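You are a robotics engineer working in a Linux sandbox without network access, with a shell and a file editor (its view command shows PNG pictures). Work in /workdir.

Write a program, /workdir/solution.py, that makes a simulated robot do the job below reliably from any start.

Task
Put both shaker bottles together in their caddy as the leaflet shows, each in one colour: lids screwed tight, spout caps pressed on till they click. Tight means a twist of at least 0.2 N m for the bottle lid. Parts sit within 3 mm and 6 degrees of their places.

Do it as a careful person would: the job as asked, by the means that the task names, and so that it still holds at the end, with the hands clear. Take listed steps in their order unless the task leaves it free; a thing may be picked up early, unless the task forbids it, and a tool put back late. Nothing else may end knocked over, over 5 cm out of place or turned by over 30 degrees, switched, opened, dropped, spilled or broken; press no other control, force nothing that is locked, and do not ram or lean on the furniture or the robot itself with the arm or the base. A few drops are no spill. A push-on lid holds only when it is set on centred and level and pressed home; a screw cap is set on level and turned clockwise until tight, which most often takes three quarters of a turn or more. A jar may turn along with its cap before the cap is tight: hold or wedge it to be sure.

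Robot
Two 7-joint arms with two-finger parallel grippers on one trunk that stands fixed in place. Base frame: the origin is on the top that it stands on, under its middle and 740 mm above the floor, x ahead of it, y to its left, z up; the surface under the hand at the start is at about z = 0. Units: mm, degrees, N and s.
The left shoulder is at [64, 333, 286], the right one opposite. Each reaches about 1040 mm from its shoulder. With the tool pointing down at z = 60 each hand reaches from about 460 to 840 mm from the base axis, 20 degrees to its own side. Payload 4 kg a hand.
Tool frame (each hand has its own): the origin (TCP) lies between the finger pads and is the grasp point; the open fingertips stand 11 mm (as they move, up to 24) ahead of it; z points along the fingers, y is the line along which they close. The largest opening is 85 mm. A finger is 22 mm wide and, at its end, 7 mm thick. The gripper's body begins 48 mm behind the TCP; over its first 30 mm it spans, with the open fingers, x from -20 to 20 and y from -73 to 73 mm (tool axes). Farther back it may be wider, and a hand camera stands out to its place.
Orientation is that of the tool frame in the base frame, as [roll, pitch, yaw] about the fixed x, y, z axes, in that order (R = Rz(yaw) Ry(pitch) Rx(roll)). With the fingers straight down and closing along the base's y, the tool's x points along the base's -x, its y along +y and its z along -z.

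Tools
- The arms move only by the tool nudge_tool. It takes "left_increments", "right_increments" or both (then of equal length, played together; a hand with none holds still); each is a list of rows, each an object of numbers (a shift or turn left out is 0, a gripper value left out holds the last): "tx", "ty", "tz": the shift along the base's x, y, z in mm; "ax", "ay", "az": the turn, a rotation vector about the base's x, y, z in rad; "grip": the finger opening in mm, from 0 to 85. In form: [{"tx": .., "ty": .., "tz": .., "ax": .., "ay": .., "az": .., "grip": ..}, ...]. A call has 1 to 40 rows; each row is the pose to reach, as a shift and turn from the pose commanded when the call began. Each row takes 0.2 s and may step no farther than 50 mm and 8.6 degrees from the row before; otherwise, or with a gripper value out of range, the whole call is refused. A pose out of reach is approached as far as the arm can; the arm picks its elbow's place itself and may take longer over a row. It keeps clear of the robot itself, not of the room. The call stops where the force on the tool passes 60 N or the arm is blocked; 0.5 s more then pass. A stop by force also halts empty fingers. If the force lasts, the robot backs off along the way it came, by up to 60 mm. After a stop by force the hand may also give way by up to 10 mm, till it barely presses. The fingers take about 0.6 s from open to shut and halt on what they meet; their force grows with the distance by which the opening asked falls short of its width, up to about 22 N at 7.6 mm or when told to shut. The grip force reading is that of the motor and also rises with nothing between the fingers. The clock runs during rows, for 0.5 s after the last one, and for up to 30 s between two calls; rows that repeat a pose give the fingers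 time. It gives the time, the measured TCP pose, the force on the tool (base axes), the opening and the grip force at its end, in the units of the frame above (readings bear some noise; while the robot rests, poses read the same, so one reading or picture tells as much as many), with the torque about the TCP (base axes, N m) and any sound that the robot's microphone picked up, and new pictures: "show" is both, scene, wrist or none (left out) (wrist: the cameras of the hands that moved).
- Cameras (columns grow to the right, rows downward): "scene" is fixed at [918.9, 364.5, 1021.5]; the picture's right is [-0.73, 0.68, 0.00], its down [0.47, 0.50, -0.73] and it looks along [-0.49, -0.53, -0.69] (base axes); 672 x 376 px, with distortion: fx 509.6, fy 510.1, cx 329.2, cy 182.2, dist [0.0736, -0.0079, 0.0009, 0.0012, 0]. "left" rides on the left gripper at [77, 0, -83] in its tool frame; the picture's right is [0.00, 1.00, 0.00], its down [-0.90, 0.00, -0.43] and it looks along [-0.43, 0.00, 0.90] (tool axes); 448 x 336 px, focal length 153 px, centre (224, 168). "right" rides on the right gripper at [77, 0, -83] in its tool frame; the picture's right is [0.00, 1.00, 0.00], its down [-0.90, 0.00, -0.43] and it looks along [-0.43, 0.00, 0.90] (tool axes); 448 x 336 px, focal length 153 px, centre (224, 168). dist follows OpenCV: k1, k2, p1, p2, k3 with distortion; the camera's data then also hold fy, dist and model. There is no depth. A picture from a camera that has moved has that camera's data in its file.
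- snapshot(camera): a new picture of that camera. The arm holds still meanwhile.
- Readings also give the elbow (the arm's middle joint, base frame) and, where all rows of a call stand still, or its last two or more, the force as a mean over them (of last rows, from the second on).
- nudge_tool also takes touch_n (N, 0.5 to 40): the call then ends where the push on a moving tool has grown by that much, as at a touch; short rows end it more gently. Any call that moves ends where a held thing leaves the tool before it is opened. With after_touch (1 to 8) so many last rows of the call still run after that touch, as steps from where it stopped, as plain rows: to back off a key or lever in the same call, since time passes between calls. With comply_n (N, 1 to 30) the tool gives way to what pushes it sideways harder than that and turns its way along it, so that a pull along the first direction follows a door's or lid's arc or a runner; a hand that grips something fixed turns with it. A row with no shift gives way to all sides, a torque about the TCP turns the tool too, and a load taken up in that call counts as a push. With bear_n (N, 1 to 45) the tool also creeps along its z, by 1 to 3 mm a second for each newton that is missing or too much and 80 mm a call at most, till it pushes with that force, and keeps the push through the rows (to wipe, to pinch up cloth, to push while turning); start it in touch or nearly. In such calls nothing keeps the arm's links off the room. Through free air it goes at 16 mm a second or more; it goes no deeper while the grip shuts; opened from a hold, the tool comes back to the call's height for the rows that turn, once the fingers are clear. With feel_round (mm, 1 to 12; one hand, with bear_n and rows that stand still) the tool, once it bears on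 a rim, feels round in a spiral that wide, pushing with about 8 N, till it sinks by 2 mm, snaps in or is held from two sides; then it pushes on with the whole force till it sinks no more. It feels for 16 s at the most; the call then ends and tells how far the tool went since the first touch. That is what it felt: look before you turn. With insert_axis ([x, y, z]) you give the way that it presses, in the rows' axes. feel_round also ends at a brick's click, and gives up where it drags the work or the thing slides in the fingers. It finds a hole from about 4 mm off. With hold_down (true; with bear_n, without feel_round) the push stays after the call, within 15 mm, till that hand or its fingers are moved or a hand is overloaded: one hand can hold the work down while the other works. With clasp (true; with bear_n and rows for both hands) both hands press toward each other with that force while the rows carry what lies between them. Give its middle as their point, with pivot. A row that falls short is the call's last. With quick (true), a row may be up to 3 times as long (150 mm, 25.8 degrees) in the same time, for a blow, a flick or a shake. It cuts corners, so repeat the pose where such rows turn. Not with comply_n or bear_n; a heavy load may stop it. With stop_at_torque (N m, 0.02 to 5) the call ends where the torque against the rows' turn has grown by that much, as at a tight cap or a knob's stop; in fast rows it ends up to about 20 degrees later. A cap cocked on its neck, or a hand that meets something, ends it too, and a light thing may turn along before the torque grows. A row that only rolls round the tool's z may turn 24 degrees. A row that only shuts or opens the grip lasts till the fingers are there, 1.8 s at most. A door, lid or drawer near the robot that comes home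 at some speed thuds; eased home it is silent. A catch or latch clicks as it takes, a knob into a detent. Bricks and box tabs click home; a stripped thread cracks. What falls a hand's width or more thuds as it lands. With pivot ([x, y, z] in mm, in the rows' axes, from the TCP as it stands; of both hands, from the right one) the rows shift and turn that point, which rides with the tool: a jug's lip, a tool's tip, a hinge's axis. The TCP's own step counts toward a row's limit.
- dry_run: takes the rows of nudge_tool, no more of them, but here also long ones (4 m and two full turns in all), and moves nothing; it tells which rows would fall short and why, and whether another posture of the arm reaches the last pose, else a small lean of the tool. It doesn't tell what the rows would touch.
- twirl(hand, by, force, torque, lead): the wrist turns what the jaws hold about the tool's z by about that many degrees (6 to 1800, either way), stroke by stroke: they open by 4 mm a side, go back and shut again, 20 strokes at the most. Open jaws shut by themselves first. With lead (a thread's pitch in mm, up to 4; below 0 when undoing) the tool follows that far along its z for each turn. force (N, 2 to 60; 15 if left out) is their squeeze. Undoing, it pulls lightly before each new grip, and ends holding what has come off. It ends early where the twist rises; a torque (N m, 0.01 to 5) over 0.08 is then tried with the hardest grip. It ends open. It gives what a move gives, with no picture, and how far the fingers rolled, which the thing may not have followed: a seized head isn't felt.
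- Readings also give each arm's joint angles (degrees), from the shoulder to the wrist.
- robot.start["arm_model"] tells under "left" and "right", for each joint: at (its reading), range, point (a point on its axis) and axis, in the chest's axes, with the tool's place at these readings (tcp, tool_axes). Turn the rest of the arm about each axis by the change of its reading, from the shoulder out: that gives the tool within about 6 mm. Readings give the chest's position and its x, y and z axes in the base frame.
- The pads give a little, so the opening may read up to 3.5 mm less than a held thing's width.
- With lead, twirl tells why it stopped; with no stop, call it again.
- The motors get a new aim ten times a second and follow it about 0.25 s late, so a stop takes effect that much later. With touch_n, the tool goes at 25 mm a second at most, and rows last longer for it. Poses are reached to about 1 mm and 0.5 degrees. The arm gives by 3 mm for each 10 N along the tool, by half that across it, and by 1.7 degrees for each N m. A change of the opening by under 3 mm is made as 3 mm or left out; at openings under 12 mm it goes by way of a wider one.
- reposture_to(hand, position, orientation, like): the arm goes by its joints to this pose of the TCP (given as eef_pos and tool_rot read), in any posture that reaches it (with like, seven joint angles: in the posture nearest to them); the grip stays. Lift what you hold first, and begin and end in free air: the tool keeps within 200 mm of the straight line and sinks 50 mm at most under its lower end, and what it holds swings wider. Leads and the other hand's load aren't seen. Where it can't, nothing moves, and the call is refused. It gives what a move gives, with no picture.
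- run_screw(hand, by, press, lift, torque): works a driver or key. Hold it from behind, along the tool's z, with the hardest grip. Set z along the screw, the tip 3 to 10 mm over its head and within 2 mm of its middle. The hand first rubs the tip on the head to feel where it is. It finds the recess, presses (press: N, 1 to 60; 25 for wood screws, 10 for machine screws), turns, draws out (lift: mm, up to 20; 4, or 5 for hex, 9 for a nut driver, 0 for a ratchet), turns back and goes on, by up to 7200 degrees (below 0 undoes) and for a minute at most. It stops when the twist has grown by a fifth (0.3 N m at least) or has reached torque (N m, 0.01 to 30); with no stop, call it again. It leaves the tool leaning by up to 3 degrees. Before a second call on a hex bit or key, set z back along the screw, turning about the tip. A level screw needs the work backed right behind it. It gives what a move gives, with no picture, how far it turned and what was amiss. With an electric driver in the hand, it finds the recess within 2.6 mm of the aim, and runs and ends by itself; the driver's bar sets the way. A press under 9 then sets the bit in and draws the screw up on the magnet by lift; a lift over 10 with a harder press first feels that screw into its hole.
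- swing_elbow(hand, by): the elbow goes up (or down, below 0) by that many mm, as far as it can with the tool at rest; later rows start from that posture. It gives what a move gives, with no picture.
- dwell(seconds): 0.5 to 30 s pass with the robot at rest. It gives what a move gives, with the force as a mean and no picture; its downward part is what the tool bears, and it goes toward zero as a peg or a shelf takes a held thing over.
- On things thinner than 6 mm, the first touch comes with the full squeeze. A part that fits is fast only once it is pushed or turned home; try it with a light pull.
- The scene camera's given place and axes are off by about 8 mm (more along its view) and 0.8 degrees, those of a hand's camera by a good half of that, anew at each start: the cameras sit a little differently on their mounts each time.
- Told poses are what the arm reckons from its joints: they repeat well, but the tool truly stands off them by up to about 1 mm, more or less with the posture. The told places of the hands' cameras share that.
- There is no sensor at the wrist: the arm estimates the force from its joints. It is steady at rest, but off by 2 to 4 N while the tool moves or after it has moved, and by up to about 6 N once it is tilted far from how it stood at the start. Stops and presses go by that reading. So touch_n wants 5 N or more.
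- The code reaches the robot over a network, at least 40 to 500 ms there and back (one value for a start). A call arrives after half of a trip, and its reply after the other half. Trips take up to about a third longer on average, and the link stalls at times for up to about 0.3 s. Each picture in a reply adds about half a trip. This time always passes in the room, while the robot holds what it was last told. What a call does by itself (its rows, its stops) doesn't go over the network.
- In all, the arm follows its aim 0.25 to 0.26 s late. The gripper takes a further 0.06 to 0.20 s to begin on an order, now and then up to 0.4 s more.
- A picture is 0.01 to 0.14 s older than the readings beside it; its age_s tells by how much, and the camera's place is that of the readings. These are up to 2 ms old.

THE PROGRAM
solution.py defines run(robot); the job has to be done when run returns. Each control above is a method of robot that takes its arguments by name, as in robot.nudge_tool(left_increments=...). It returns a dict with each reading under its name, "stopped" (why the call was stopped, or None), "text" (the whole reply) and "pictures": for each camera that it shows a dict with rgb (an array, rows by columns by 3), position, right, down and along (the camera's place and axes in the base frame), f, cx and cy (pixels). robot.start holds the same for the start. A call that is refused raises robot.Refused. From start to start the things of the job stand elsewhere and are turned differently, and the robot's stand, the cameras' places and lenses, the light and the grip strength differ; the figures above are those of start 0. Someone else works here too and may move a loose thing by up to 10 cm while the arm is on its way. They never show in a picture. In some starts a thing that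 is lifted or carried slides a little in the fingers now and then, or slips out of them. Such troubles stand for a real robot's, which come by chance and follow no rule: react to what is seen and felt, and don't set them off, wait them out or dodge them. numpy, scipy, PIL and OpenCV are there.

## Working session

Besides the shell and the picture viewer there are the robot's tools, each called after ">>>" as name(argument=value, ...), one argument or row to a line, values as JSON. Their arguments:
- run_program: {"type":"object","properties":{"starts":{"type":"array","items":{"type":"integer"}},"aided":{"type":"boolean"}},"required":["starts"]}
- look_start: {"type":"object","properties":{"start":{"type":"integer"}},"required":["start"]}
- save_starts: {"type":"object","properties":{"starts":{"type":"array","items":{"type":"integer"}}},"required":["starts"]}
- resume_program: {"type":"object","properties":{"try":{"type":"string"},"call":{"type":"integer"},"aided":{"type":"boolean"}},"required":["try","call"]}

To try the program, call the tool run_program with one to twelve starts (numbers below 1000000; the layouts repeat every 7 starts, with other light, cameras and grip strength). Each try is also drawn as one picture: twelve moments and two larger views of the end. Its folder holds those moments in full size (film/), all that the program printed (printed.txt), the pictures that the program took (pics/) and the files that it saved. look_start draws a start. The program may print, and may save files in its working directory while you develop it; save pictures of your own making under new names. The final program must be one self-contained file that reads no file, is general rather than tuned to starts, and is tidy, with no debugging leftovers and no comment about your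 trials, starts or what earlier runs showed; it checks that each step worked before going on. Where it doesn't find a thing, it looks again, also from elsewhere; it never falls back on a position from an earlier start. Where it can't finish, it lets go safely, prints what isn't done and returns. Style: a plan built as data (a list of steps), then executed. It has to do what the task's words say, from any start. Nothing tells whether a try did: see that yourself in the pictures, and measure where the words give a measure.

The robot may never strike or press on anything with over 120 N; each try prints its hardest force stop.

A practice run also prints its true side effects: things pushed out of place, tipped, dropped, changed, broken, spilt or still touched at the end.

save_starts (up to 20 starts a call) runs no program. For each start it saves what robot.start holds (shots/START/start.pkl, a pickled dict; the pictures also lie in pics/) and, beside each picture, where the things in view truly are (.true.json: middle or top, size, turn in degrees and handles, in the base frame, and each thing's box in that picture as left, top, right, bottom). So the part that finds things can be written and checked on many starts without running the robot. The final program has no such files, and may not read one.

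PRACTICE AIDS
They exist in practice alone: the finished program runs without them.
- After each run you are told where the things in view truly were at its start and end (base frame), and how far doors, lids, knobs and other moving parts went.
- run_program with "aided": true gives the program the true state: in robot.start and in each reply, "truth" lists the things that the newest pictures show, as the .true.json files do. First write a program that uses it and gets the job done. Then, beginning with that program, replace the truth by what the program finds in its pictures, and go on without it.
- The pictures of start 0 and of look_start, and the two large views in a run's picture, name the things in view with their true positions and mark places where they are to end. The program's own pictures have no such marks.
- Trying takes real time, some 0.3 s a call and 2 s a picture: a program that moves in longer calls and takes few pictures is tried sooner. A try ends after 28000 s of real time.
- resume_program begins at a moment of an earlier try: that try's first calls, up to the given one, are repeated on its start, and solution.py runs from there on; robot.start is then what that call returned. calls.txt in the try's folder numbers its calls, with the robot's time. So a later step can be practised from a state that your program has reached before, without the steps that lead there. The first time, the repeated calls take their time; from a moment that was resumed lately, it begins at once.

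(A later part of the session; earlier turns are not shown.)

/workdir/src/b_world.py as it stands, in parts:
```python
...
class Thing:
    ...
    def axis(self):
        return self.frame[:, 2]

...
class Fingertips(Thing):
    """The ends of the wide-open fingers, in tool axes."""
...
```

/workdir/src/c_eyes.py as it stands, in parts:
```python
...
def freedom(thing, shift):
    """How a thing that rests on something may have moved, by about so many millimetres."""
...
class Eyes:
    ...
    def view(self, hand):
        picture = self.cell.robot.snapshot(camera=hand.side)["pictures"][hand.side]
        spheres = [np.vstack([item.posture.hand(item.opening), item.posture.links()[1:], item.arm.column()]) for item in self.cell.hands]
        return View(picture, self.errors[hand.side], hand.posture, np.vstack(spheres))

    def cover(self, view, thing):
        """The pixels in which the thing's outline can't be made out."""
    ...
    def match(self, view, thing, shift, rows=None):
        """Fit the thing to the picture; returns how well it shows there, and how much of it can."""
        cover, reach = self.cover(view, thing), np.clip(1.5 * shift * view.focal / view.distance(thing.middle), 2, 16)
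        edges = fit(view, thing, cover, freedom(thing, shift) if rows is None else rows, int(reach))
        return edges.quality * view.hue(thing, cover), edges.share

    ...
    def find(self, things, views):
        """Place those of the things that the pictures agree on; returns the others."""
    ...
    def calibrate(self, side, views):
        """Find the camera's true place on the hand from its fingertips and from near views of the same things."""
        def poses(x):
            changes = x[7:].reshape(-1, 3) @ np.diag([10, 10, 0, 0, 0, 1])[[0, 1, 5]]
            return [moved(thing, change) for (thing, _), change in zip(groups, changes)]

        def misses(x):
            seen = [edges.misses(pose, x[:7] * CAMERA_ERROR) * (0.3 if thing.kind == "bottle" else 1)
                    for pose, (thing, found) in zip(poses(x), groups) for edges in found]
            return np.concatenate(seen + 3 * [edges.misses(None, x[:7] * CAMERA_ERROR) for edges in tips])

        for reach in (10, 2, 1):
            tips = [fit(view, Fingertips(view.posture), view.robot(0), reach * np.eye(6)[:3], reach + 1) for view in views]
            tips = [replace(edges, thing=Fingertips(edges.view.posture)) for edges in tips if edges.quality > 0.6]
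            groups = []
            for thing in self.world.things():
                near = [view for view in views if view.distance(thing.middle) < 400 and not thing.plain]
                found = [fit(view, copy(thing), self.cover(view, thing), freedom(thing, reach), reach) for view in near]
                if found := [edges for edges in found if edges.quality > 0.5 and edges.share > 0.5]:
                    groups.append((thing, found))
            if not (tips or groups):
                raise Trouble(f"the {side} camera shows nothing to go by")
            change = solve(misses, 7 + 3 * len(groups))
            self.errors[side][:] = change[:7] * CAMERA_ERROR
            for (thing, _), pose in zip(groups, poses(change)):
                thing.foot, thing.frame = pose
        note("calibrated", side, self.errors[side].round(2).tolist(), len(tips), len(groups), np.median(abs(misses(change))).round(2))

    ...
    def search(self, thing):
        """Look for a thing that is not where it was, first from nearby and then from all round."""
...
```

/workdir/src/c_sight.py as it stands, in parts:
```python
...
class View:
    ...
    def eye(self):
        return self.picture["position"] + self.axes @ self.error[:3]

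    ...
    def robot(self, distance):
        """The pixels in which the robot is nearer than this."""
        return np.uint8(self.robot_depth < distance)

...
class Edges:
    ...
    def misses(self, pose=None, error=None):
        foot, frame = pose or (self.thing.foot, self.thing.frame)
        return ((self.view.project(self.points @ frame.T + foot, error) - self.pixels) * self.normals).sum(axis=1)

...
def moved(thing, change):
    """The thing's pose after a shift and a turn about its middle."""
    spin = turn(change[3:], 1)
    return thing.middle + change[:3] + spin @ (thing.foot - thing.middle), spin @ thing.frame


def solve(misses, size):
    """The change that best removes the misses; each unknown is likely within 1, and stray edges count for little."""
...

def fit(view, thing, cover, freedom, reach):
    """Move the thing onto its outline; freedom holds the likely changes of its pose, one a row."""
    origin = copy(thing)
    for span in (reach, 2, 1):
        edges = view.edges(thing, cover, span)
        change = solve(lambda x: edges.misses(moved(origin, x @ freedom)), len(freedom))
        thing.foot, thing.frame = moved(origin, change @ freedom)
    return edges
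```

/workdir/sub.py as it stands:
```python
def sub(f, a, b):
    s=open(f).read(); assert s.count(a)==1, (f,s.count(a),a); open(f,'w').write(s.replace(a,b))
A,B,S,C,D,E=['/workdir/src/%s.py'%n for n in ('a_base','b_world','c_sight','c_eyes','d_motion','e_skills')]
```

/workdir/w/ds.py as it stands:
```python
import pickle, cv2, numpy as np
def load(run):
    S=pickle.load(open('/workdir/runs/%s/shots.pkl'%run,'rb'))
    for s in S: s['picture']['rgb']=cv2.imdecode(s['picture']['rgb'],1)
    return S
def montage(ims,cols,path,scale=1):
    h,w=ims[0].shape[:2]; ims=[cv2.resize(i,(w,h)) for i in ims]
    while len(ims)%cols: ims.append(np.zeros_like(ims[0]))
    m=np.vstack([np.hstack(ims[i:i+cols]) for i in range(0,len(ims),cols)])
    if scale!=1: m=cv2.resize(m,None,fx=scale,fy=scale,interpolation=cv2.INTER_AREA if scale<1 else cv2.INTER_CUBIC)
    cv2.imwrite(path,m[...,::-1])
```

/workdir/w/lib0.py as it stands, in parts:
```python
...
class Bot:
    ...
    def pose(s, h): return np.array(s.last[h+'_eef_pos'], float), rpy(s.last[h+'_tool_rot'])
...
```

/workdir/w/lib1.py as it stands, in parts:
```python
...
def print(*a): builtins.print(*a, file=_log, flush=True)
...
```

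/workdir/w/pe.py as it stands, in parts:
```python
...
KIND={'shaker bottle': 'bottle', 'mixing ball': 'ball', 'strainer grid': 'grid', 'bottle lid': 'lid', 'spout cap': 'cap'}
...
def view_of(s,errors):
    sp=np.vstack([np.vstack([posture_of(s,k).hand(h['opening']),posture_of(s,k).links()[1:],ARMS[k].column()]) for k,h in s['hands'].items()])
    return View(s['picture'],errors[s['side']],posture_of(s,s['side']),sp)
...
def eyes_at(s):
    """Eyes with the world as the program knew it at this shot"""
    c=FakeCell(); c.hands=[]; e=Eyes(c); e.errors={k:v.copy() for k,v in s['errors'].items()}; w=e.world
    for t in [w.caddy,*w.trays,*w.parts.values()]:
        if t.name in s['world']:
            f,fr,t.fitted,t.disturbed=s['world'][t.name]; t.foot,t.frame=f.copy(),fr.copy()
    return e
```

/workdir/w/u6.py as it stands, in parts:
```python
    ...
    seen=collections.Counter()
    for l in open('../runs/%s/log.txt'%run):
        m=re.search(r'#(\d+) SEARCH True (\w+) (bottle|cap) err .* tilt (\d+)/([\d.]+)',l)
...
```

```bash
cd /workdir; for r in 39 40 41 44; do echo "=== $r"; grep "SEARCH\|TROUBLE\|DROP\|lower" runs/028_start$r/log.txt | cut -c1-150 | awk 'NR<=44' ; done; cd w; python - <<'EOF'
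import cv2,glob,numpy as np
ims=[cv2.imread(sorted(glob.glob('../runs/028_start%d/film/*'%s))[-1]) for s in (39,40,41,44)]
cv2.imwrite('a.png',np.vstack([np.hstack(ims[:2]),np.hstack(ims[2:])]))
EOF
```

```text
=== 39
 150.9 #67 DROP yellow bottle 0.48 [ 269.4 -467.1  215.9]
 153.8 #69 TROUBLE the yellow bottle has slipped out of the fingers
 168.9 #77 SEARCH True yellow bottle err [-0.5  1.   0. ] tilt 0/0.0 [ 269.5 -469.     0. ] [0.0, 0.0, 1.0] False
 201.4 #96 lower yellow bottle [0. 0. 0.] short -0.6
 230.5 #115 DROP teal bottle 0.35 [ 197.1 -528.8  149.3]
 233.6 #117 TROUBLE the teal bottle has slipped out of the fingers
 252.1 #127 SEARCH True teal bottle err [-1.  -1.2 -0.7] tilt 90/89.8 [ 145.8 -525.1   28.2] [-0.63, 0.77, 0.0] True
 294.0 #150 SEARCH True teal bottle err [-0.7 -0.6 -1. ] tilt 90/90.0 [ 193.4 -702.9   32. ] [-0.16, 0.99, -0.0] True
 351.8 #175 SEARCH True teal bottle err [-1.  -0.2  0. ] tilt 0/0.0 [ 186.  -623.2    4. ] [0.0, 0.0, 1.0] False
 382.9 #194 lower teal bottle [0. 0. 0.] short 0.5
 414.9 #214 DROP yellow grid 0.75 [ 234.4 -261.7  183.6]
 417.7 #216 TROUBLE the yellow grid has slipped out of the fingers
 438.6 #226 SEARCH True yellow grid err [-0.4 -0.3 -0.5] tilt 0/0.0 [ 252.6 -248.3    0. ] [0.0, 0.0, 1.0] False
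 472.1 #246 lower yellow grid [0. 0. 0.] short 0.1
 507.2 #269 DROP teal grid 0.17 [ 268.7 -117.1   99.4]
 510.1 #271 TROUBLE the teal grid has slipped out of the fingers
 531.9 #282 SEARCH True teal grid err [0.7 1.3 0.2] tilt 134/131.2 [ 270.2 -188.7   20.4] [-0.2, 0.73, -0.66] True
 597.1 #311 SEARCH True teal grid err [-0.3 -0.3 -0.5] tilt 0/0.0 [216.7 -46.3   4. ] [0.0, 0.0, 1.0] False
 626.7 #330 lower teal grid [0. 0. 0.] short -0.4
 661.6 #351 DROP yellow lid 0.75 [ 187.1 -265.6  159.3]
 664.5 #353 TROUBLE the yellow lid has slipped out of the fingers
 685.5 #367 SEARCH True yellow lid err [-0.3 -0.4 -0.5] tilt 0/0.0 [ 192.7 -158.4    0. ] [0.0, 0.0, 1.0] False
 726.3 #390 lower yellow lid [0. 0. 0.] short 0.0
 768.3 #416 DROP teal lid 0.31 [ 284.8 -111.9  126.4]
 771.2 #418 TROUBLE the teal lid has slipped out of the fingers
 793.0 #429 SEARCH True teal lid err [ 2.5  4.7 -8.5] tilt 19/180.0 [ 289.5 -135.3   35. ] [0.0, -0.0, -1.0] False
 843.3 #460 SEARCH True teal lid err [-0.5  2.8 -8.5] tilt 19/0.0 [ 286.5 -137.2    0. ] [0.0, 0.0, 1.0] False
 873.7 #479 lower teal lid [0. 0. 0.] short 5.4
 880.6 #485 lower teal lid [1.  0.8 0. ] short 5.2
 887.7 #491 lower teal lid [-0.2  1.3  0. ] short 4.9
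 893.6 #496 lower teal lid [-1.2  0.5  0. ] short 5.2
 900.6 #502 lower teal lid [-1.  -0.8  0. ] short 3.8
 906.5 #507 lower teal lid [ 0.2 -1.3  0. ] short 4.0
 911.4 #511 lower teal lid [ 1.2 -0.5  0. ] short 4.0
 918.4 #517 lower teal lid [0.5 2.5 0. ] short 4.4
 923.2 #521 lower teal lid [-1.9  1.7  0. ] short 4.3
 927.2 #524 lower teal lid [-2.5 -0.8  0. ] short -4.0
 960.1 #546 DROP yellow cap 0.75 [ 247.7 -260.6  170.7]
 962.8 #548 TROUBLE the yellow cap has slipped out of the fingers
 983.4 #558 SEARCH True yellow cap err [0.6 1.1 0. ] tilt 180/180.0 [ 250.6 -306.9   16. ] [0.0, -0.0, -1.0] False
 999.2 #569 TROUBLE the fingers did not get hold of the yellow cap
1028.0 #586 DROP teal cap 0.02 [328.6  -3.5  71.5]
1030.7 #588 TROUBLE the teal cap has slipped out of the fingers
1053.3 #599 SEARCH True teal cap err [-0.1  0.3  0. ] tilt 0/0.0 [330.9  -2.7   4. ] [0.0, 0.0, 1.0] False
=== 40
 154.9 #71 DROP yellow bottle 0.76 [ 247.6 -330.6  248.6]
 157.7 #73 TROUBLE the yellow bottle has slipped out of the fingers
 176.6 #83 SEARCH True yellow bottle err [ -8.8  -7.7 -34. ] tilt 0/0.0 [ 241.2 -337.7    0. ] [0.0, 0.0, 1.0] False
 210.6 #101 SEARCH True yellow bottle err [ -6.1  11.1 -34. ] tilt 0/0.0 [ 243.9 -318.9    0. ] [0.0, 0.0, 1.0] False
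 236.6 #115 SEARCH True yellow bottle err [ -9.4   3.2 -34. ] tilt 0/0.0 [ 240.6 -326.8    0. ] [0.0, 0.0, 1.0] False
 262.6 #129 SEARCH True yellow bottle err [ -6.5  -9.2 -34. ] tilt 0/0.0 [ 243.5 -339.2    0. ] [0.0, 0.0, 1.0] False
 296.5 #147 SEARCH True yellow bottle err [ -7.8  -5.5 -34. ] tilt 0/0.0 [ 242.2 -335.5    0. ] [0.0, 0.0, 1.0] False
 330.3 #165 SEARCH True yellow bottle err [ -7.6  -6.4 -34. ] tilt 0/0.0 [ 242.4 -336.4    0. ] [0.0, 0.0, 1.0] False
 363.8 #183 SEARCH True yellow bottle err [ -7.5  -6.  -34. ] tilt 0/0.0 [ 242.5 -336.     0. ] [0.0, 0.0, 1.0] False
 363.8 #183 TROUBLE the yellow bottle does not stay where it was seen
 384.9 #195 TROUBLE no way to place the teal bottle
 388.2 #197 DROP teal bottle 0.64 [ 232.9 -559.4  128.7]
 420.7 #215 TROUBLE no way to place the teal bottle
 478.8 #240 SEARCH True yellow bottle err [ -7.9  -6.7 -34. ] tilt 0/0.0 [ 242.1 -336.7    0. ] [0.0, 0.0, 1.0] False
 514.1 #258 SEARCH True yellow bottle err [ -8.2  -6.  -34. ] tilt 0/0.0 [ 241.8 -336.     0. ] [0.0, 0.0, 1.0] False
 547.9 #276 SEARCH True yellow bottle err [ -7.5  -6.4 -34. ] tilt 0/0.0 [ 242.5 -336.4    0. ] [0.0, 0.0, 1.0] False
 581.7 #294 SEARCH True yellow bottle err [ -7.7  -6.3 -34. ] tilt 0/0.0 [ 242.3 -336.3    0. ] [0.0, 0.0, 1.0] False
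 615.1 #312 SEARCH True yellow bottle err [ -8.   -6.1 -34. ] tilt 0/0.0 [ 242.  -336.1    0. ] [0.0, 0.0, 1.0] False
 648.8 #330 SEARCH True yellow bottle err [ -6.2  11.1 -34. ] tilt 0/0.0 [ 243.8 -318.9    0. ] [0.0, 0.0, 1.0] False
 648.8 #330 TROUBLE the yellow bottle does not stay where it was seen
 674.3 #344 SEARCH True yellow bottle err [ -9.2   3.6 -34. ] tilt 0/0.0 [ 240.8 -326.4    0. ] [0.0, 0.0, 1.0] False
 700.2 #358 SEARCH True yellow bottle err [ -6.9  -8.4 -34. ] tilt 0/0.0 [ 243.1 -338.4    0. ] [0.0, 0.0, 1.0] False
 734.7 #376 SEARCH True yellow bottle err [ -7.9  -5.9 -34. ] tilt 0/0.0 [ 242.1 -335.9    0. ] [0.0, 0.0, 1.0] False
 768.0 #394 SEARCH True yellow bottle err [ -5.6  11.3 -34. ] tilt 0/0.0 [ 244.4 -318.7    0. ] [0.0, 0.0, 1.0] False
 793.5 #408 SEARCH True yellow bottle err [ -9.3   3.  -34. ] tilt 0/0.0 [ 240.7 -327.     0. ] [0.0, 0.0, 1.0] False
 817.6 #422 SEARCH True yellow bottle err [ -6.7  -8.7 -34. ] tilt 0/0.0 [ 243.3 -338.7    0. ] [0.0, 0.0, 1.0] False
 817.6 #422 TROUBLE the yellow bottle does not stay where it was seen
=== 41
 149.6 #69 DROP yellow bottle 0.63 [ 273.5 -421.7  211.8]
 152.4 #71 TROUBLE the yellow bottle has slipped out of the fingers
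 169.4 #80 SEARCH True yellow bottle err [-1.8 -0.9 -2. ] tilt 81/99.6 [ 185.6 -546.7   41.9] [0.74, -0.65, -0.17] True
 169.4 #80 TROUBLE no way to take the yellow bottle
 193.1 #94 DROP teal bottle 0.21 [ 186.9 -559.   199.3]
 196.3 #96 TROUBLE the teal bottle has slipped out of the fingers
 210.3 #104 SEARCH True teal bottle err [-0.2  0.   0.8] tilt 91/90.2 [ 237.7 -588.5   33. ] [0.23, -0.97, -0.0] True
 267.4 #129 SEARCH True teal bottle err [-0.8  0.   0. ] tilt 0/0.0 [ 180.2 -672.     4. ] [0.0, 0.0, 1.0] False
 298.9 #146 lower teal bottle [0. 0. 0.] short -0.2
 319.4 #159 SEARCH True yellow bottle err [-0.7  0.5 -0.2] tilt 91/89.5 [ 163.5 -741.4   28.3] [-0.59, 0.81, 0.01] True
 392.2 #185 SEARCH True yellow bottle err [-0.2 -0.2  0. ] tilt 0/0.0 [ 212.8 -646.2    4. ] [0.0, 0.0, 1.0] False
 422.2 #202 lower yellow bottle [0. 0. 0.] short -0.7
 452.4 #223 DROP yellow grid 0.07 [251.9  11.3  68.4]
 455.0 #225 TROUBLE the yellow grid has slipped out of the fingers
 471.4 #234 SEARCH True yellow grid err [-0.4 -0.7 -0.5] tilt 0/0.0 [251.6  10.3   4. ] [0.0, 0.0, 1.0] False
 498.3 #252 lower yellow grid [0. 0. 0.] short -0.2
 535.9 #275 DROP teal grid 0.66 [ 267.3 -330.8  195.8]
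 538.7 #277 TROUBLE the teal grid has slipped out of the fingers
 560.1 #287 SEARCH True teal grid err [-1.6  0.1  0.2] tilt 134/130.4 [ 340.5 -358.9   20.3] [-0.65, 0.4, -0.65] True
 611.4 #314 SEARCH True teal grid err [-0.9 -0.7 -0.5] tilt 0/0.0 [241.1 -13.7   4. ] [0.0, 0.0, 1.0] False
 652.2 #338 lower teal grid [0. 0. 0.] short -0.4
 685.9 #359 DROP yellow lid 0.87 [ 206.2 -256.1  169.4]
 688.9 #361 TROUBLE the yellow lid has slipped out of the fingers
 711.6 #372 SEARCH True yellow lid err [-0.3  0.1 -0.5] tilt 0/0.0 [ 201.7 -154.9    0. ] [0.0, 0.0, 1.0] False
 746.6 #393 lower yellow lid [0. 0. 0.] short -0.5
 784.8 #416 DROP teal lid 0.43 [ 298.5 -194.3  149.3]
 787.8 #418 TROUBLE the teal lid has slipped out of the fingers
 809.3 #429 SEARCH True teal lid err [-0.8 -1.4 -0.5] tilt 0/0.0 [ 304.2 -200.4    0. ] [0.0, 0.0, 1.0] False
 847.7 #453 lower teal lid [0. 0. 0.] short -3.1
 877.8 #475 DROP yellow cap 0.27 [ 329.2 -106.2   82.7]
 880.4 #477 TROUBLE the yellow cap has slipped out of the fingers
 897.9 #487 SEARCH True yellow cap err [1.1 0.3 0. ] tilt 180/180.0 [ 331.1 -152.7   16. ] [0.0, -0.0, -1.0] False
 958.1 #516 SEARCH True yellow cap err [ 0.  -0.9 -0.1] tilt 90/89.6 [196.3  -8.4  18.9] [0.72, -0.7, 0.01] True
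1016.8 #546 SEARCH True yellow cap err [-0.2  0.2  0. ] tilt 0/0.0 [198.8 -21.8   4. ] [0.0, 0.0, 1.0] False
1042.5 #564 lower yellow cap [0. 0. 0.] short 0.3
1082.6 #587 DROP teal cap 0.97 [ 183.8 -384.3  246.7]
1085.2 #589 TROUBLE the teal cap has slipped out of the fingers
1106.3 #603 SEARCH True teal cap err [-212.6   90.6    0. ] tilt 90/90.1 [-116.5 -189.2   15. ] [-0.88, 0.47, -0.0] True
1109.5 #605 TROUBLE no clear way for the right arm
1145.8 #620 SEARCH True teal cap err [-0.3  0.6 -0. ] tilt 90/90.0 [  89.1 -283.4   15. ] [-0.06, 1.0, -0.0] True
1145.8 #620 TROUBLE no way to take the teal cap
1180.5 #638 SEARCH True teal cap err [-2.1 -0.4  0. ] tilt 90/90.0 [  84.8 -268.7   15. ] [0.27, -0.96, 0.0] True
1180.5 #638 TROUBLE no way to take the teal cap
1206.5 #653 SEARCH True teal cap err [-2.1 -0.   0. ] tilt 90/90.0 [  84.7 -268.3   15. ] [0.27, -0.96, -0.0] True
=== 44
 156.2 #72 DROP yellow bottle 0.51 [ 302.7 -266.6  237.9]
 159.1 #74 TROUBLE the yellow bottle has slipped out of the fingers
 182.0 #85 SEARCH True yellow bottle err [-0.5 -1.5  0. ] tilt 0/0.0 [ 304.5 -266.5    0. ] [0.0, 0.0, 1.0] False
 212.1 #104 lower yellow bottle [0. 0. 0.] short -0.3
 241.3 #124 DROP teal bottle 0.33 [ 235.1 -187.4  143.2]
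 244.1 #126 TROUBLE the teal bottle has slipped out of the fingers
 269.7 #139 SEARCH True teal bottle err [ -2.8  -3.5 -13.7] tilt 65/99.9 [ 243.6 -310.6   45.2] [0.01, 0.99, -0.17] True
 374.8 #189 SEARCH True teal bottle err [ -3.1  -1.1 -13.7] tilt 65/100.1 [ 242.4 -308.2   45.5] [0.03, 0.98, -0.17] True
 417.1 #210 TROUBLE the teal bottle does not stay where it was seen
 444.1 #221 SEARCH True teal bottle err [ -4.1  -2.7 -13.9] tilt 65/100.1 [ 242.  -309.8   45.2] [0.02, 0.98, -0.18] True
 526.1 #273 SEARCH True teal bottle err [ -3.9  -3.3 -13.9] tilt 65/100.0 [ 241.9 -310.4   45.2] [0.02, 0.98, -0.17] True
 526.1 #273 TROUBLE the teal bottle does not stay where it was seen
 548.6 #283 SEARCH True teal bottle err [ -2.2  -2.2 -13.7] tilt 65/99.5 [ 245.4 -309.4   44.8] [-0.01, 0.99, -0.16] True
 665.2 #345 TROUBLE the teal bottle does not stay where it was seen
 689.8 #357 SEARCH True teal bottle err [ -2.5  -2.9 -14. ] tilt 65/99.1 [ 244.9 -310.1   44.1] [-0.01, 0.99, -0.16] True
 783.9 #410 TROUBLE the teal bottle does not stay where it was seen
 811.1 #421 SEARCH True teal bottle err [ -3.9  -3.  -13.9] tilt 65/100.2 [ 242.3 -310.1   45.3] [0.01, 0.98, -0.18] True
 893.0 #468 TROUBLE the teal bottle does not stay where it was seen
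```

View /workdir/w/a.png

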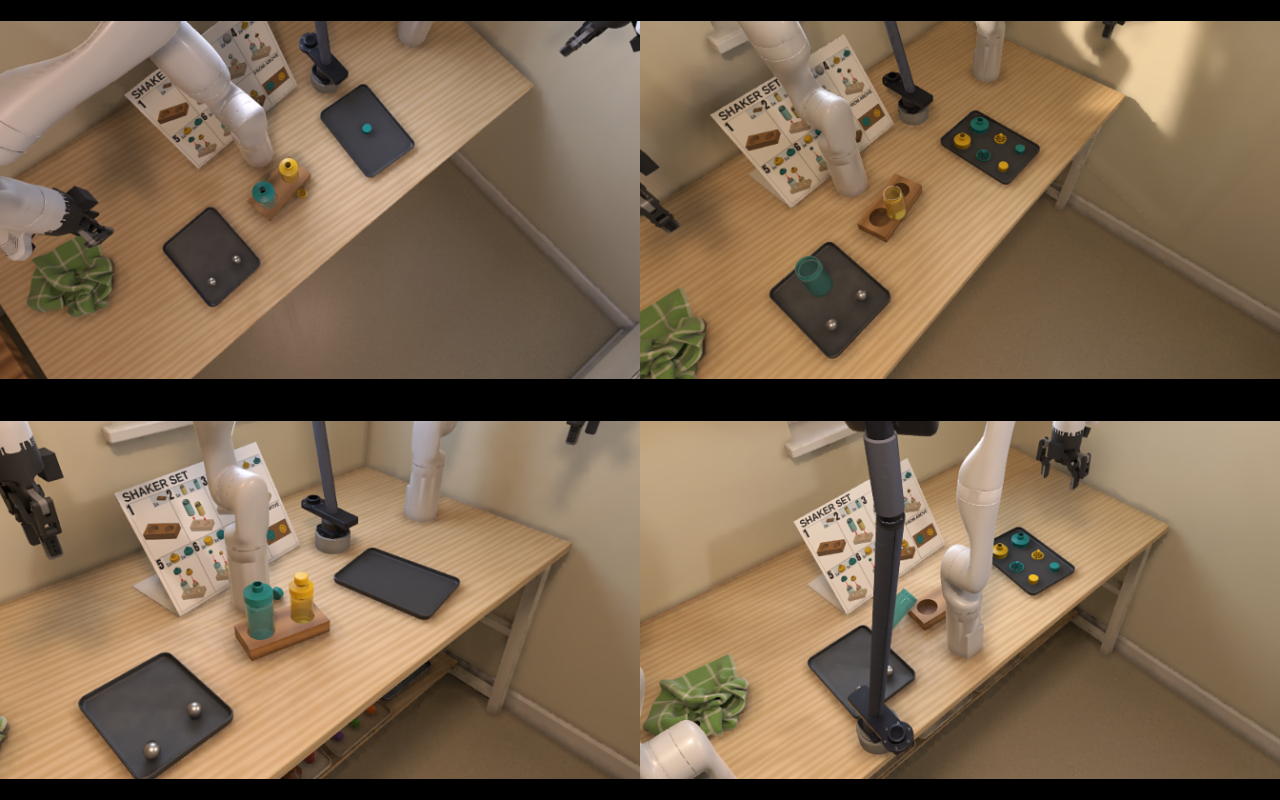

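```bash
cd /workdir; python - <<'EOF'
from sub import *
sub(S,'''def fit(view, thing, cover, freedom, reach):
    """Move the thing onto its outline; freedom holds the likely changes of its pose, one a row."""
    origin = copy(thing)
    for span in (reach, 2, 1):
        edges = view.edges(thing, cover, span)
        change = solve(lambda x: edges.misses(moved(origin, x @ freedom)), len(freedom))
        thing.foot, thing.frame = moved(origin, change @ freedom)
    return edges
''','''def fit(thing, freedom, reach, *sights):
    """Move the thing onto its outline in each sight, a view and its cover; freedom holds likely changes of its pose."""
    origin = copy(thing)
    for span in (reach, 2, 1):
        found = [view.edges(thing, cover, span) for view, cover in sights]
        change = solve(lambda x: np.concatenate([edges.misses(moved(origin, x @ freedom)) for edges in found]), len(freedom))
        thing.foot, thing.frame = moved(origin, change @ freedom)
    return found[0]
''')
sub(C,"edges = fit(view, thing, cover, freedom(thing, shift) if rows is None else rows, int(reach))","edges = fit(thing, freedom(thing, shift) if rows is None else rows, int(reach), (view, cover))")
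sub(C,"fit(view, Fingertips(view.posture), view.robot(0), reach * np.eye(6)[:3], reach + 1)","fit(Fingertips(view.posture), reach * np.eye(6)[:3], reach + 1, (view, view.robot(0)))")
sub(C,"fit(view, copy(thing), self.cover(view, thing), freedom(thing, reach), reach)","fit(copy(thing), freedom(thing, reach), reach, (view, self.cover(view, thing)))")
EOF
cd w; cat > u9.py <<'EOF'
from pe import *
import collections, re
def tilt(p): return np.degrees(np.arccos(np.clip(p.axis[2],-1,1)))
for run in sys.argv[1:]:
    S=load(run); byc={s['call']:i for i,s in enumerate(S)}
    seen=collections.Counter()
    for l in open('../runs/%s/log.txt'%run):
        m=re.search(r'#(\d+) SEARCH True (\w+) (bottle|cap|lid|grid) err .* tilt (\d+)/([\d.]+)',l)
        if not m: continue
        call,col,kind,tt,was=int(m[1]),m[2],m[3],int(m[4]),float(m[5])
        seen[kind,col,tt]+=1
        if seen[kind,col,tt]>2: continue
        i=byc[call]; e=eyes_at(S[i-1]); views=[view_of(s,e.errors) for s in S[i-1:i+1]]
        p=e.world.parts[kind,col]; p.disturbed=True; p.fitted=False
        if e.find([p],views): print(run,call,'missing'); continue
        ts=[t for s in S[i-1:i+1] for t in s['truth'] if KIND.get(t['name'])==kind and 'size' in t]
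        t=min(ts,key=lambda t:np.linalg.norm(t['centre']-p.middle))
        def q(p): return np.mean([v.edges(p,e.cover(v,p),1).quality for v in views])
        out='%s %4d %-14s true %3d | err %s tilt %5.1f q %.2f'%(run[-2:],call,p,tt,(p.middle-t['centre']).round(1),tilt(p),q(p))
        for reach in (5,3,2):
            fit(p,np.diag([5,5,10,6,6,6]),reach,*[(v,e.cover(v,p)) for v in views])
        print(out.ljust(85),'-> err %s tilt %5.1f q %.2f'%((p.middle-t['centre']).round(1),tilt(p),q(p)),flush=True)
EOF
(python u9.py 028_start39 028_start40 027_start30 > o1.txt &  python u9.py 028_start41 028_start44 025_start31 > o2.txt; wait); cat o1.txt o2.txt
```

```text
39   77 yellow bottle  true   0 | err [-0.5  1.  -0.4] tilt   3.9 q 0.74              -> err [-4.3  1.5 -3.2] tilt   8.2 q 0.78
39  127 teal bottle    true  90 | err [-1.  -1.2 -0.7] tilt  89.8 q 0.77              -> err [-1.7 -0.1 -1.8] tilt  88.1 q 0.76
39  150 teal bottle    true  90 | err [-0.7 -0.6 -1. ] tilt  90.0 q 0.71              -> err [-0.7 -0.1 -1.4] tilt  89.7 q 0.72
39  175 teal bottle    true   0 | err [-1.  -0.2  0.3] tilt   0.1 q 0.81              -> err [-0.6 -0.4  0.7] tilt   0.7 q 0.83
39  226 yellow grid    true   0 | err [-0.4 -0.3 -0.5] tilt   0.2 q 0.81              -> err [-0.3 -0.1 -1.4] tilt   0.8 q 0.81
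39  282 teal grid      true 134 | err [0.7 1.3 0.2] tilt 131.2 q 0.87                 -> err [ 0.5  0.3 -4.5] tilt 132.7 q 0.92
39  311 teal grid      true   0 | err [-0.3 -0.3 -0.5] tilt   0.2 q 0.94              -> err [-0.2 -0.3  0.1] tilt   0.9 q 0.94
39  367 yellow lid     true   0 | err [-1.6  0.8 -0.5] tilt   0.0 q 0.80              -> err [-0.4  0.4  0.8] tilt   1.1 q 0.86
39  429 teal lid       true  19 | err [ 2.5  4.7 -9. ] tilt 179.6 q 0.55              -> err [ -0.5   1.9 -21.3] tilt 174.0 q 0.90
39  460 teal lid       true  19 | err [-0.5  2.8 -8.2] tilt   0.5 q 0.76              -> err [-0.3  2.5 -6.1] tilt   4.2 q 0.78
39  558 yellow cap     true 180 | err [ 0.6  1.1 -0.1] tilt 179.8 q 0.74              -> err [-2.7 -1.7 -8.6] tilt 168.2 q 0.61
39  599 teal cap       true   0 | err [-0.1  0.3 -0.1] tilt   0.1 q 0.75              -> err [-0.7  1.  -3.8] tilt   5.9 q 0.79
39  696 yellow cap     true 180 | err [-1.2  0.4 -0.1] tilt 179.7 q 0.69              -> err [-2.9 -0.2 -3.6] tilt 171.0 q 0.69
40   83 yellow bottle  true   0 | err [ -8.8  -7.7 -33.8] tilt   1.7 q 0.35           -> err [-5.  -1.  -1.7] tilt   8.5 q 0.65
40  101 yellow bottle  true   0 | err [ -6.1  11.1 -33.7] tilt   1.0 q 0.36           -> err [-2.7  3.7 -2.5] tilt   7.7 q 0.69
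30  287 yellow cap     true  90 | err [ 1.7 -2.4 -0.1] tilt  89.2 q 0.77              -> err [ 1.3 -1.8  1.5] tilt  85.4 q 0.86
30  317 yellow cap     true 180 | err [-1.   0.2  0.1] tilt 179.9 q 0.85              -> err [-0.1 -0.5  6.2] tilt 177.5 q 0.94
30  340 yellow cap     true  90 | err [ 1.4  0.3 -0.1] tilt  89.7 q 0.86              -> err [ 0.9 -0.3  2.6] tilt  89.9 q 0.90
30  372 yellow cap     true 180 | err [ 1.6 -0.5  0.1] tilt 179.8 q 0.76              -> err [ 1.8 -0.6 -6.6] tilt 172.2 q 0.80
30  662 yellow cap     true   0 | err [-0.  -0.1 -0.1] tilt   0.3 q 0.86              -> err [-0.5 -0.2 -1. ] tilt   7.3 q 0.89
41   80 yellow bottle  true  81 | err [-1.8 -0.9 -2. ] tilt  99.6 q 0.68              -> err [-1.7 -1.  -2.2] tilt  98.9 q 0.68
41  104 teal bottle    true  91 | err [-0.2  0.   0.8] tilt  90.2 q 0.80              -> err [-0.4  0.3  1.8] tilt  90.1 q 0.79
41  129 teal bottle    true   0 | err [-0.8  0.   0.1] tilt   0.2 q 0.76              -> err [-0.8  0.1  0.9] tilt   0.2 q 0.77
41  159 yellow bottle  true  91 | err [-0.7  0.5 -0.2] tilt  89.5 q 0.64              -> err [-0.9  0.5 -3.4] tilt  90.4 q 0.62
41  185 yellow bottle  true   0 | err [-0.2 -0.2 -0.4] tilt   1.8 q 0.69              -> err [-0.5  2.9 -4.4] tilt   5.3 q 0.75
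41  234 yellow grid    true   0 | err [-0.4 -0.7 -0.5] tilt   0.2 q 0.94              -> err [-0.3 -1.3  0.4] tilt   2.7 q 0.94
41  287 teal grid      true 134 | err [-1.6  0.1  0.2] tilt 130.4 q 0.88              -> err [-1.3  0.1 -2.6] tilt 131.0 q 0.90
41  314 teal grid      true   0 | err [-0.9 -0.7 -0.5] tilt   0.2 q 0.94              -> err [-0.7 -0.8  0.6] tilt   0.3 q 0.94
41  372 yellow lid     true   0 | err [-0.3  0.1 -0.8] tilt   0.7 q 0.89              -> err [-0.3  0.1 -0.5] tilt   1.4 q 0.88
41  429 teal lid       true   0 | err [-0.8 -1.4 -0.8] tilt   0.2 q 0.95              -> err [-0.8 -1.  -2.7] tilt   0.2 q 0.96
41  487 yellow cap     true 180 | err [ 1.1  0.3 -0.1] tilt 179.7 q 0.58              -> err [ 0.6  0.  -5.6] tilt 176.3 q 0.71
41  516 yellow cap     true  90 | err [ 0.  -0.9 -0.1] tilt  89.6 q 0.88              -> err [-0.3 -0.4  1.8] tilt  90.0 q 0.89
41  546 yellow cap     true   0 | err [-0.2  0.2 -0.1] tilt   0.3 q 0.93              -> err [-0.6  0.1 -0.7] tilt   5.4 q 0.95
41  603 teal cap       true  90 | err [-212.6   90.6    0. ] tilt  90.1 q 0.46        -> err [-212.8   90.5   -0. ] tilt  93.1 q 0.46
41  620 teal cap       true  90 | err [-0.3  0.6 -0. ] tilt  90.0 q 0.45              -> err [ 1.  -0.8 -2.5] tilt  90.4 q 0.47
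44   85 yellow bottle  true   0 | err [-0.5 -1.5  0.1] tilt   0.6 q 0.44              -> err [-2.5 -3.  -1.3] tilt   4.6 q 0.51
44  139 teal bottle    true  65 | err [ -2.8  -3.5 -13.7] tilt  99.9 q 0.56           -> err [-1.1 -2.1 -3.5] tilt 115.9 q 0.70
44  189 teal bottle    true  65 | err [ -3.1  -1.1 -13.7] tilt 100.1 q 0.59           -> err [-0.5  0.6 -1.3] tilt 112.6 q 0.71
31   80 yellow bottle  true  90 | err [ 1.3 -3.6 -1.5] tilt  90.2 q 0.58              -> err [ 0.8 -1.7 -9.3] tilt  89.5 q 0.62
31  105 yellow bottle  true   0 | err [ 1.  -1.5 -0.5] tilt   1.1 q 0.71              -> err [ 0.7 -0.4 -4.4] tilt   1.5 q 0.76
31  155 teal bottle    true  90 | err [ 0.  -1.9  0.1] tilt  90.1 q 0.84              -> err [ 0.6 -1.8 -0.6] tilt  92.7 q 0.88
31  179 teal bottle    true   0 | err [ 0.8 -1.4  0.4] tilt   0.4 q 0.78              -> err [ 0.7 -1.2  0.3] tilt   0.2 q 0.78
31  232 yellow grid    true 127 | err [-1.   0.4  0.7] tilt 125.3 q 0.92              -> err [-1.1  0.5 -1.5] tilt 128.9 q 0.96
31  266 yellow grid    true   0 | err [-0.1 -1.4 -0.5] tilt   0.5 q 0.94              -> err [ 0.1 -1.4  0.6] tilt   1.4 q 0.94
31  347 yellow lid     true  90 | err [-0.1  0.5  0.2] tilt  89.0 q 0.95              -> err [0.1 0.2 1.3] tilt  88.9 q 0.96
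31  377 yellow lid     true   0 | err [ 0.6 -1.  -0.5] tilt   0.3 q 0.94              -> err [ 1.  -1.1  0.6] tilt   1.4 q 0.95
31  429 teal lid       true 137 | err [-1.1  1.2  0.6] tilt 136.8 q 0.85              -> err [-0.6  0.3  0.7] tilt 139.0 q 0.90
31  460 teal lid       true   0 | err [ 0.2  1.7 -0.6] tilt   0.3 q 0.93              -> err [ 0.2  1.7 -1. ] tilt   1.8 q 0.94
31  508 yellow cap     true 180 | err [0.6 1.1 0.1] tilt 179.9 q 0.94                 -> err [0.9 1.2 2.9] tilt 175.0 q 0.93
31  532 yellow cap     true 180 | err [0.4 1.4 0.1] tilt 179.8 q 0.91                 -> err [0.3 1.6 3. ] tilt 176.9 q 0.97
```

```bash
cd /workdir; sed -n '/983.4 #558 SEARCH/,/1028.0 #586 DROP/p' runs/028_start39/log.txt | cut -c1-200 | head -24; sed -n '/1053.3 #599 SEARCH/,$p' runs/028_start39/log.txt | grep -v "   \. " | cut -c1-200;  sed -n '/793.0 #429 SEARCH/,/960.1 #546/p' runs/028_start39/log.txt | grep -v "   \. " | cut -c1-220
```

```text
 983.4 #558 SEARCH True yellow cap err [0.6 1.1 0. ] tilt 180/180.0 [ 250.6 -306.9   16. ] [0.0, -0.0, -1.0] False
 986.2 #559    . nud r 2 [237.4, -283.6, 260.7] [65. -0.] F [0.5, 2.3, 0.9] w 51.8 q [ 15 -15   1 128   0  67  51]   
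 989.5 #560    . rep r 0 [259.4, -305.0, 106.9] [15. 44.] F [-0.6, 3.0, -0.4] w 51.8 q [ 11  40   0 113   3  71   2]   
 990.6 #561    . nud r 2 [258.7, -304.2, 106.8] [15. 44.] F [-0.6, 1.7, -1.3] w 51.8 q [ 11  40   0 112   3  72   2]   
 990.6 #562 look yellow cap 0.89 1.0 [-0.8 -0.7  0. ]
 990.6 #562 LOOK True yellow cap err [-0.3  0.4  0. ] tilt 180/180.0 
 992.6 #563    . nud r 6 [258.1, -305.2, 51.5] [15. 44.] F [-1.1, 1.9, -1.0] w 51.8 q [ 11  47   0 113   3  63   1]   
 992.6 #564 look yellow cap 0.72 0.9 [-1.2 -1.1  0. ]
 992.6 #564 LOOK True yellow cap err [-1.4 -0.6  0. ] tilt 180/180.0 
 994.0 #565    . nud r 2 [257.7, -306.1, 51.6] [15. 44.] F [-0.7, 2.9, -2.4] w 51.8 q [ 11  47   0 113   3  63   2]   
 995.6 #566    . nud r 7 [257.7, -306.1, 42.2] [15. 44.] F [-0.2, 2.9, -0.6] w 51.8 q [ 11  49   0 113   3  62   2] {'touch_n': 6} stopped in row 5 (right hand): the force on the tool changed by as mu
 996.7 #567    . nud r 4 [257.6, -306.2, 42.3] [15. 44.] F [-0.5, 3.0, -0.9] w 51.8 q [ 11  49   0 113   3  62   2] {'touch_n': 6} stopped in row 2 (right hand): the force on the tool changed by as mu
 997.7 #568    . nud r 2 [257.7, -306.2, 42.3] [15. 44.] F [-0.7, 3.1, -1.0] w 51.8 q [ 11  49   0 113   3  62   2]   
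 999.2 #569    . nud r 4 [257.8, -306.2, 83.1] [15. 44.] F [-1.8, 2.6, -3.3] w 51.8 q [ 11  43   0 113   3  68   2]   
 999.2 #569 TROUBLE the fingers did not get hold of the yellow cap
1002.2 #570    . rep r 0 [308.8, -528.6, 183.5] [-35.  22.] F [0.5, 3.2, -1.0] w 51.8 q [-38  26   0 102   2  74   1]   
1005.1 #571    . rep r 0 [92.6, -708.5, 340.4] [-85.   0.] F [1.7, 0.9, -0.1] w 51.8 q [-83  10   3  90  -1  81   1]   
1006.1 #572    . nud r 2 [93.1, -708.6, 339.4] [-85.  -0.] F [0.9, 1.2, 0.9] w 51.8 q [-82  10   3  90  -1  80   1]   
1006.1 #572 STEP 10 install teal cap
1007.4 #573    . nud r 2 [93.2, -708.6, 339.4] [-85.  -0.] F [0.9, 1.2, 0.9] w 51.8 q [-82  10   3  90  -1  80   1]   
1008.8 #574    . nud r 3 [92.9, -708.1, 365.0] [-85.  -0.] F [-0.2, 1.0, 0.3] w 51.8 q [-82   9   4  86  -1  85   1]   
1011.5 #575    . rep r 0 [380.0, -581.3, 305.4] [-46.   3.] F [-0.7, -0.5, 1.1] w 51.8 q [-42  16  -3  88  -1  78  -7]   
1014.4 #576    . rep r 0 [480.0, -267.2, 243.2] [-8.  5.] F [0.3, -0.6, 1.9] w 51.8 q [  6  23  -2  90  -2  72 -15]   
1017.2 #577    . rep r 0 [307.8, 25.5, 179.3] [30.  8.] F [1.4, -1.2, 0.9] w 51.8 q [ 52  29  -1  93  -3  65 -22]   
1053.3 #599 SEARCH True teal cap err [-0.1  0.3  0. ] tilt 0/0.0 [330.9  -2.7   4. ] [0.0, 0.0, 1.0] False
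1070.8 #608 look teal cap 0.9 1.0 [ 0.3 -0.1  0. ]
1070.8 #608 LOOK True teal cap err [0.3 0.1 0. ] tilt 0/0.0 
1072.9 #610 look teal cap 0.86 1.0 [-0.3 -0.2  0. ]
1072.9 #610 LOOK True teal cap err [ 0. -0.  0.] tilt 0/0.0 
1086.0 #617 load teal cap [(np.float64(0.94), [0.1, 0.3, 0.3], np.float64(0.0)), (np.float64(0.97), [-0.5, 0.2, 1.2], np.float64(0.0)), (np.float64(0.95), [-0.7, 0.2, 1.1], np.float64(-0.0))]
1086.0 #617 look teal lid 0.93 0.62 [-1.3  0.3  0. ]
1086.0 #617 LOOK True teal lid err [-1.1  2.4 -0.5] tilt 20/0.0 | HELD teal cap err [-0.1 -0.3 -0.4] tilt 0/0.2
1092.0 #621 lower teal cap [0. 0. 0.] short 7.3
1098.1 #626 lower teal cap [1.  0.8 0. ] short 7.5
1103.9 #631 lower teal cap [-0.2  1.3  0. ] short 7.3
1108.7 #635 lower teal cap [-1.2  0.5  0. ] short 7.6
1115.7 #641 lower teal cap [-1.  -0.8  0. ] short 7.5
1120.5 #645 lower teal cap [ 0.2 -1.3  0. ] short 7.4
1125.3 #649 lower teal cap [ 1.2 -0.5  0. ] short 7.3
1130.2 #653 lower teal cap [0.5 2.5 0. ] short 6.0
1135.0 #657 lower teal cap [-1.9  1.7  0. ] short 7.4
1140.9 #662 lower teal cap [-2.5 -0.8  0. ] short 7.7
1145.7 #666 lower teal cap [-0.5 -2.5  0. ] short 7.3
1151.6 #671 lower teal cap [ 1.9 -1.7  0. ] short 6.8
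1157.5 #676 lower teal cap [2.5 0.8 0. ] short 6.8
1158.5 #677 TROUBLE the teal cap does not go into its place
1186.2 #689 STEP 9 install yellow cap
1186.2 #689 TROUBLE no way to take the yellow cap
1186.2 #689 STEP 9 install yellow cap
1201.0 #696 found yellow cap 0.66 [ 248.8 -307.6   15.9] [-0.  0. -1.]
1201.0 #696 SEARCH True yellow cap err [-1.2  0.4  0. ] tilt 180/180.0 [ 248.8 -307.6   16. ] [0.0, -0.0, -1.0] False
1201.0 #696 TROUBLE no way to take the yellow cap
1208.8 #699 NOT DONE
1208.8 #699 real time 1428 cpu 43
 793.0 #429 SEARCH True teal lid err [ 2.5  4.7 -8.5] tilt 19/180.0 [ 289.5 -135.3   35. ] [0.0, -0.0, -1.0] False
 811.6 #438 look teal lid 0.3 1.0 [ 1.9 -1.   0. ]
 811.6 #438 found teal lid 0.33 [ 280.2 -147.2   -0. ] [0. 0. 1.]
 811.6 #438 LOOK True teal lid err [-6.8 -7.2 -8.5] tilt 19/0.0 
 817.2 #442 look teal lid 0.56 1.0 [5.5 7.6 0. ]
 817.2 #442 LOOK True teal lid err [-1.4  0.4 -8.5] tilt 19/0.0 
 822.9 #446 look teal lid 0.58 1.0 [-2.   2.7  0. ]
 822.9 #446 LOOK True teal lid err [-3.3  3.2 -8.5] tilt 19/0.0 
 825.0 #448 look teal lid 0.31 1.0 [-2.8  0.6  0. ]
 825.0 #448 found teal lid 0.34 [ 277.7 -135.1    0. ] [0. 0. 1.]
 825.0 #448 LOOK True teal lid err [-9.3  4.9 -8.5] tilt 19/0.0 
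 829.8 #452 look teal lid 0.51 1.0 [ 5.2 -2.4  0. ]
 829.8 #452 LOOK True teal lid err [-4.1  2.5 -8.5] tilt 19/0.0 
 831.9 #454 look teal lid 0.28 1.0 [-3.  -0.7  0. ]
 831.9 #454 LOOK False teal lid err [-4.1  2.5 -8.5] tilt 19/0.0 
 843.3 #460 found teal lid 0.73 [ 286.5 -137.     0.3] [ 0. -0.  1.]
 843.3 #460 SEARCH True teal lid err [-0.5  2.8 -8.5] tilt 19/0.0 [ 286.5 -137.2    0. ] [0.0, 0.0, 1.0] False
 850.9 #464 look teal lid 0.5 1.0 [-4.2  0.4  0. ]
 850.9 #464 LOOK True teal lid err [-4.7  3.2 -8.5] tilt 19/0.0 
 853.0 #466 look teal lid 0.33 1.0 [-1.3  0.8  0. ]
 853.0 #466 LOOK True teal lid err [-5.9  4.  -8.5] tilt 19/0.0 
 865.7 #473 load teal lid [(np.float64(0.17), [-0.8, -1.1, 0.1], np.float64(0.0)), (np.float64(0.31), [-2.7, 0.7, -6.4], np.float64(-0.2)), (np.float64(0.21), [-1.3, -0.3, -1.7], np.float64(-0.0))]
 865.7 #473 look teal bottle 0.76 1.0 [0.6 0.  0. ]
 865.7 #473 LOOK True teal bottle err [0.3 0.4 0. ] tilt 0/0.0 | HELD teal lid err [-0.7  5.5 -9.5] tilt 21/0.2
 873.7 #479 lower teal lid [0. 0. 0.] short 5.4
 880.6 #485 lower teal lid [1.  0.8 0. ] short 5.2
 887.7 #491 lower teal lid [-0.2  1.3  0. ] short 4.9
 893.6 #496 lower teal lid [-1.2  0.5  0. ] short 5.2
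 900.6 #502 lower teal lid [-1.  -0.8  0. ] short 3.8
 906.5 #507 lower teal lid [ 0.2 -1.3  0. ] short 4.0
 911.4 #511 lower teal lid [ 1.2 -0.5  0. ] short 4.0
 918.4 #517 lower teal lid [0.5 2.5 0. ] short 4.4
 923.2 #521 lower teal lid [-1.9  1.7  0. ] short 4.3
 927.2 #524 lower teal lid [-2.5 -0.8  0. ] short -4.0
 934.8 #530 look teal lid 0.71 0.7 [ 0.9 -5.3  0. ]
 934.8 #530 LOOK True teal lid err [ 0.2  2.1 -0.5] tilt 21/0.0 
 934.8 #530 STEP 9 install yellow cap
 947.8 #538 look yellow cap 0.88 1.0 [ 1.  -2.9  0. ]
 947.8 #538 LOOK True yellow cap err [0.2 0.5 0. ] tilt 0/0.0 
 949.9 #540 look yellow cap 0.49 1.0 [-0.4 -0.   0. ]
 949.9 #540 LOOK True yellow cap err [-0.2  0.4  0. ] tilt 0/0.0 
```

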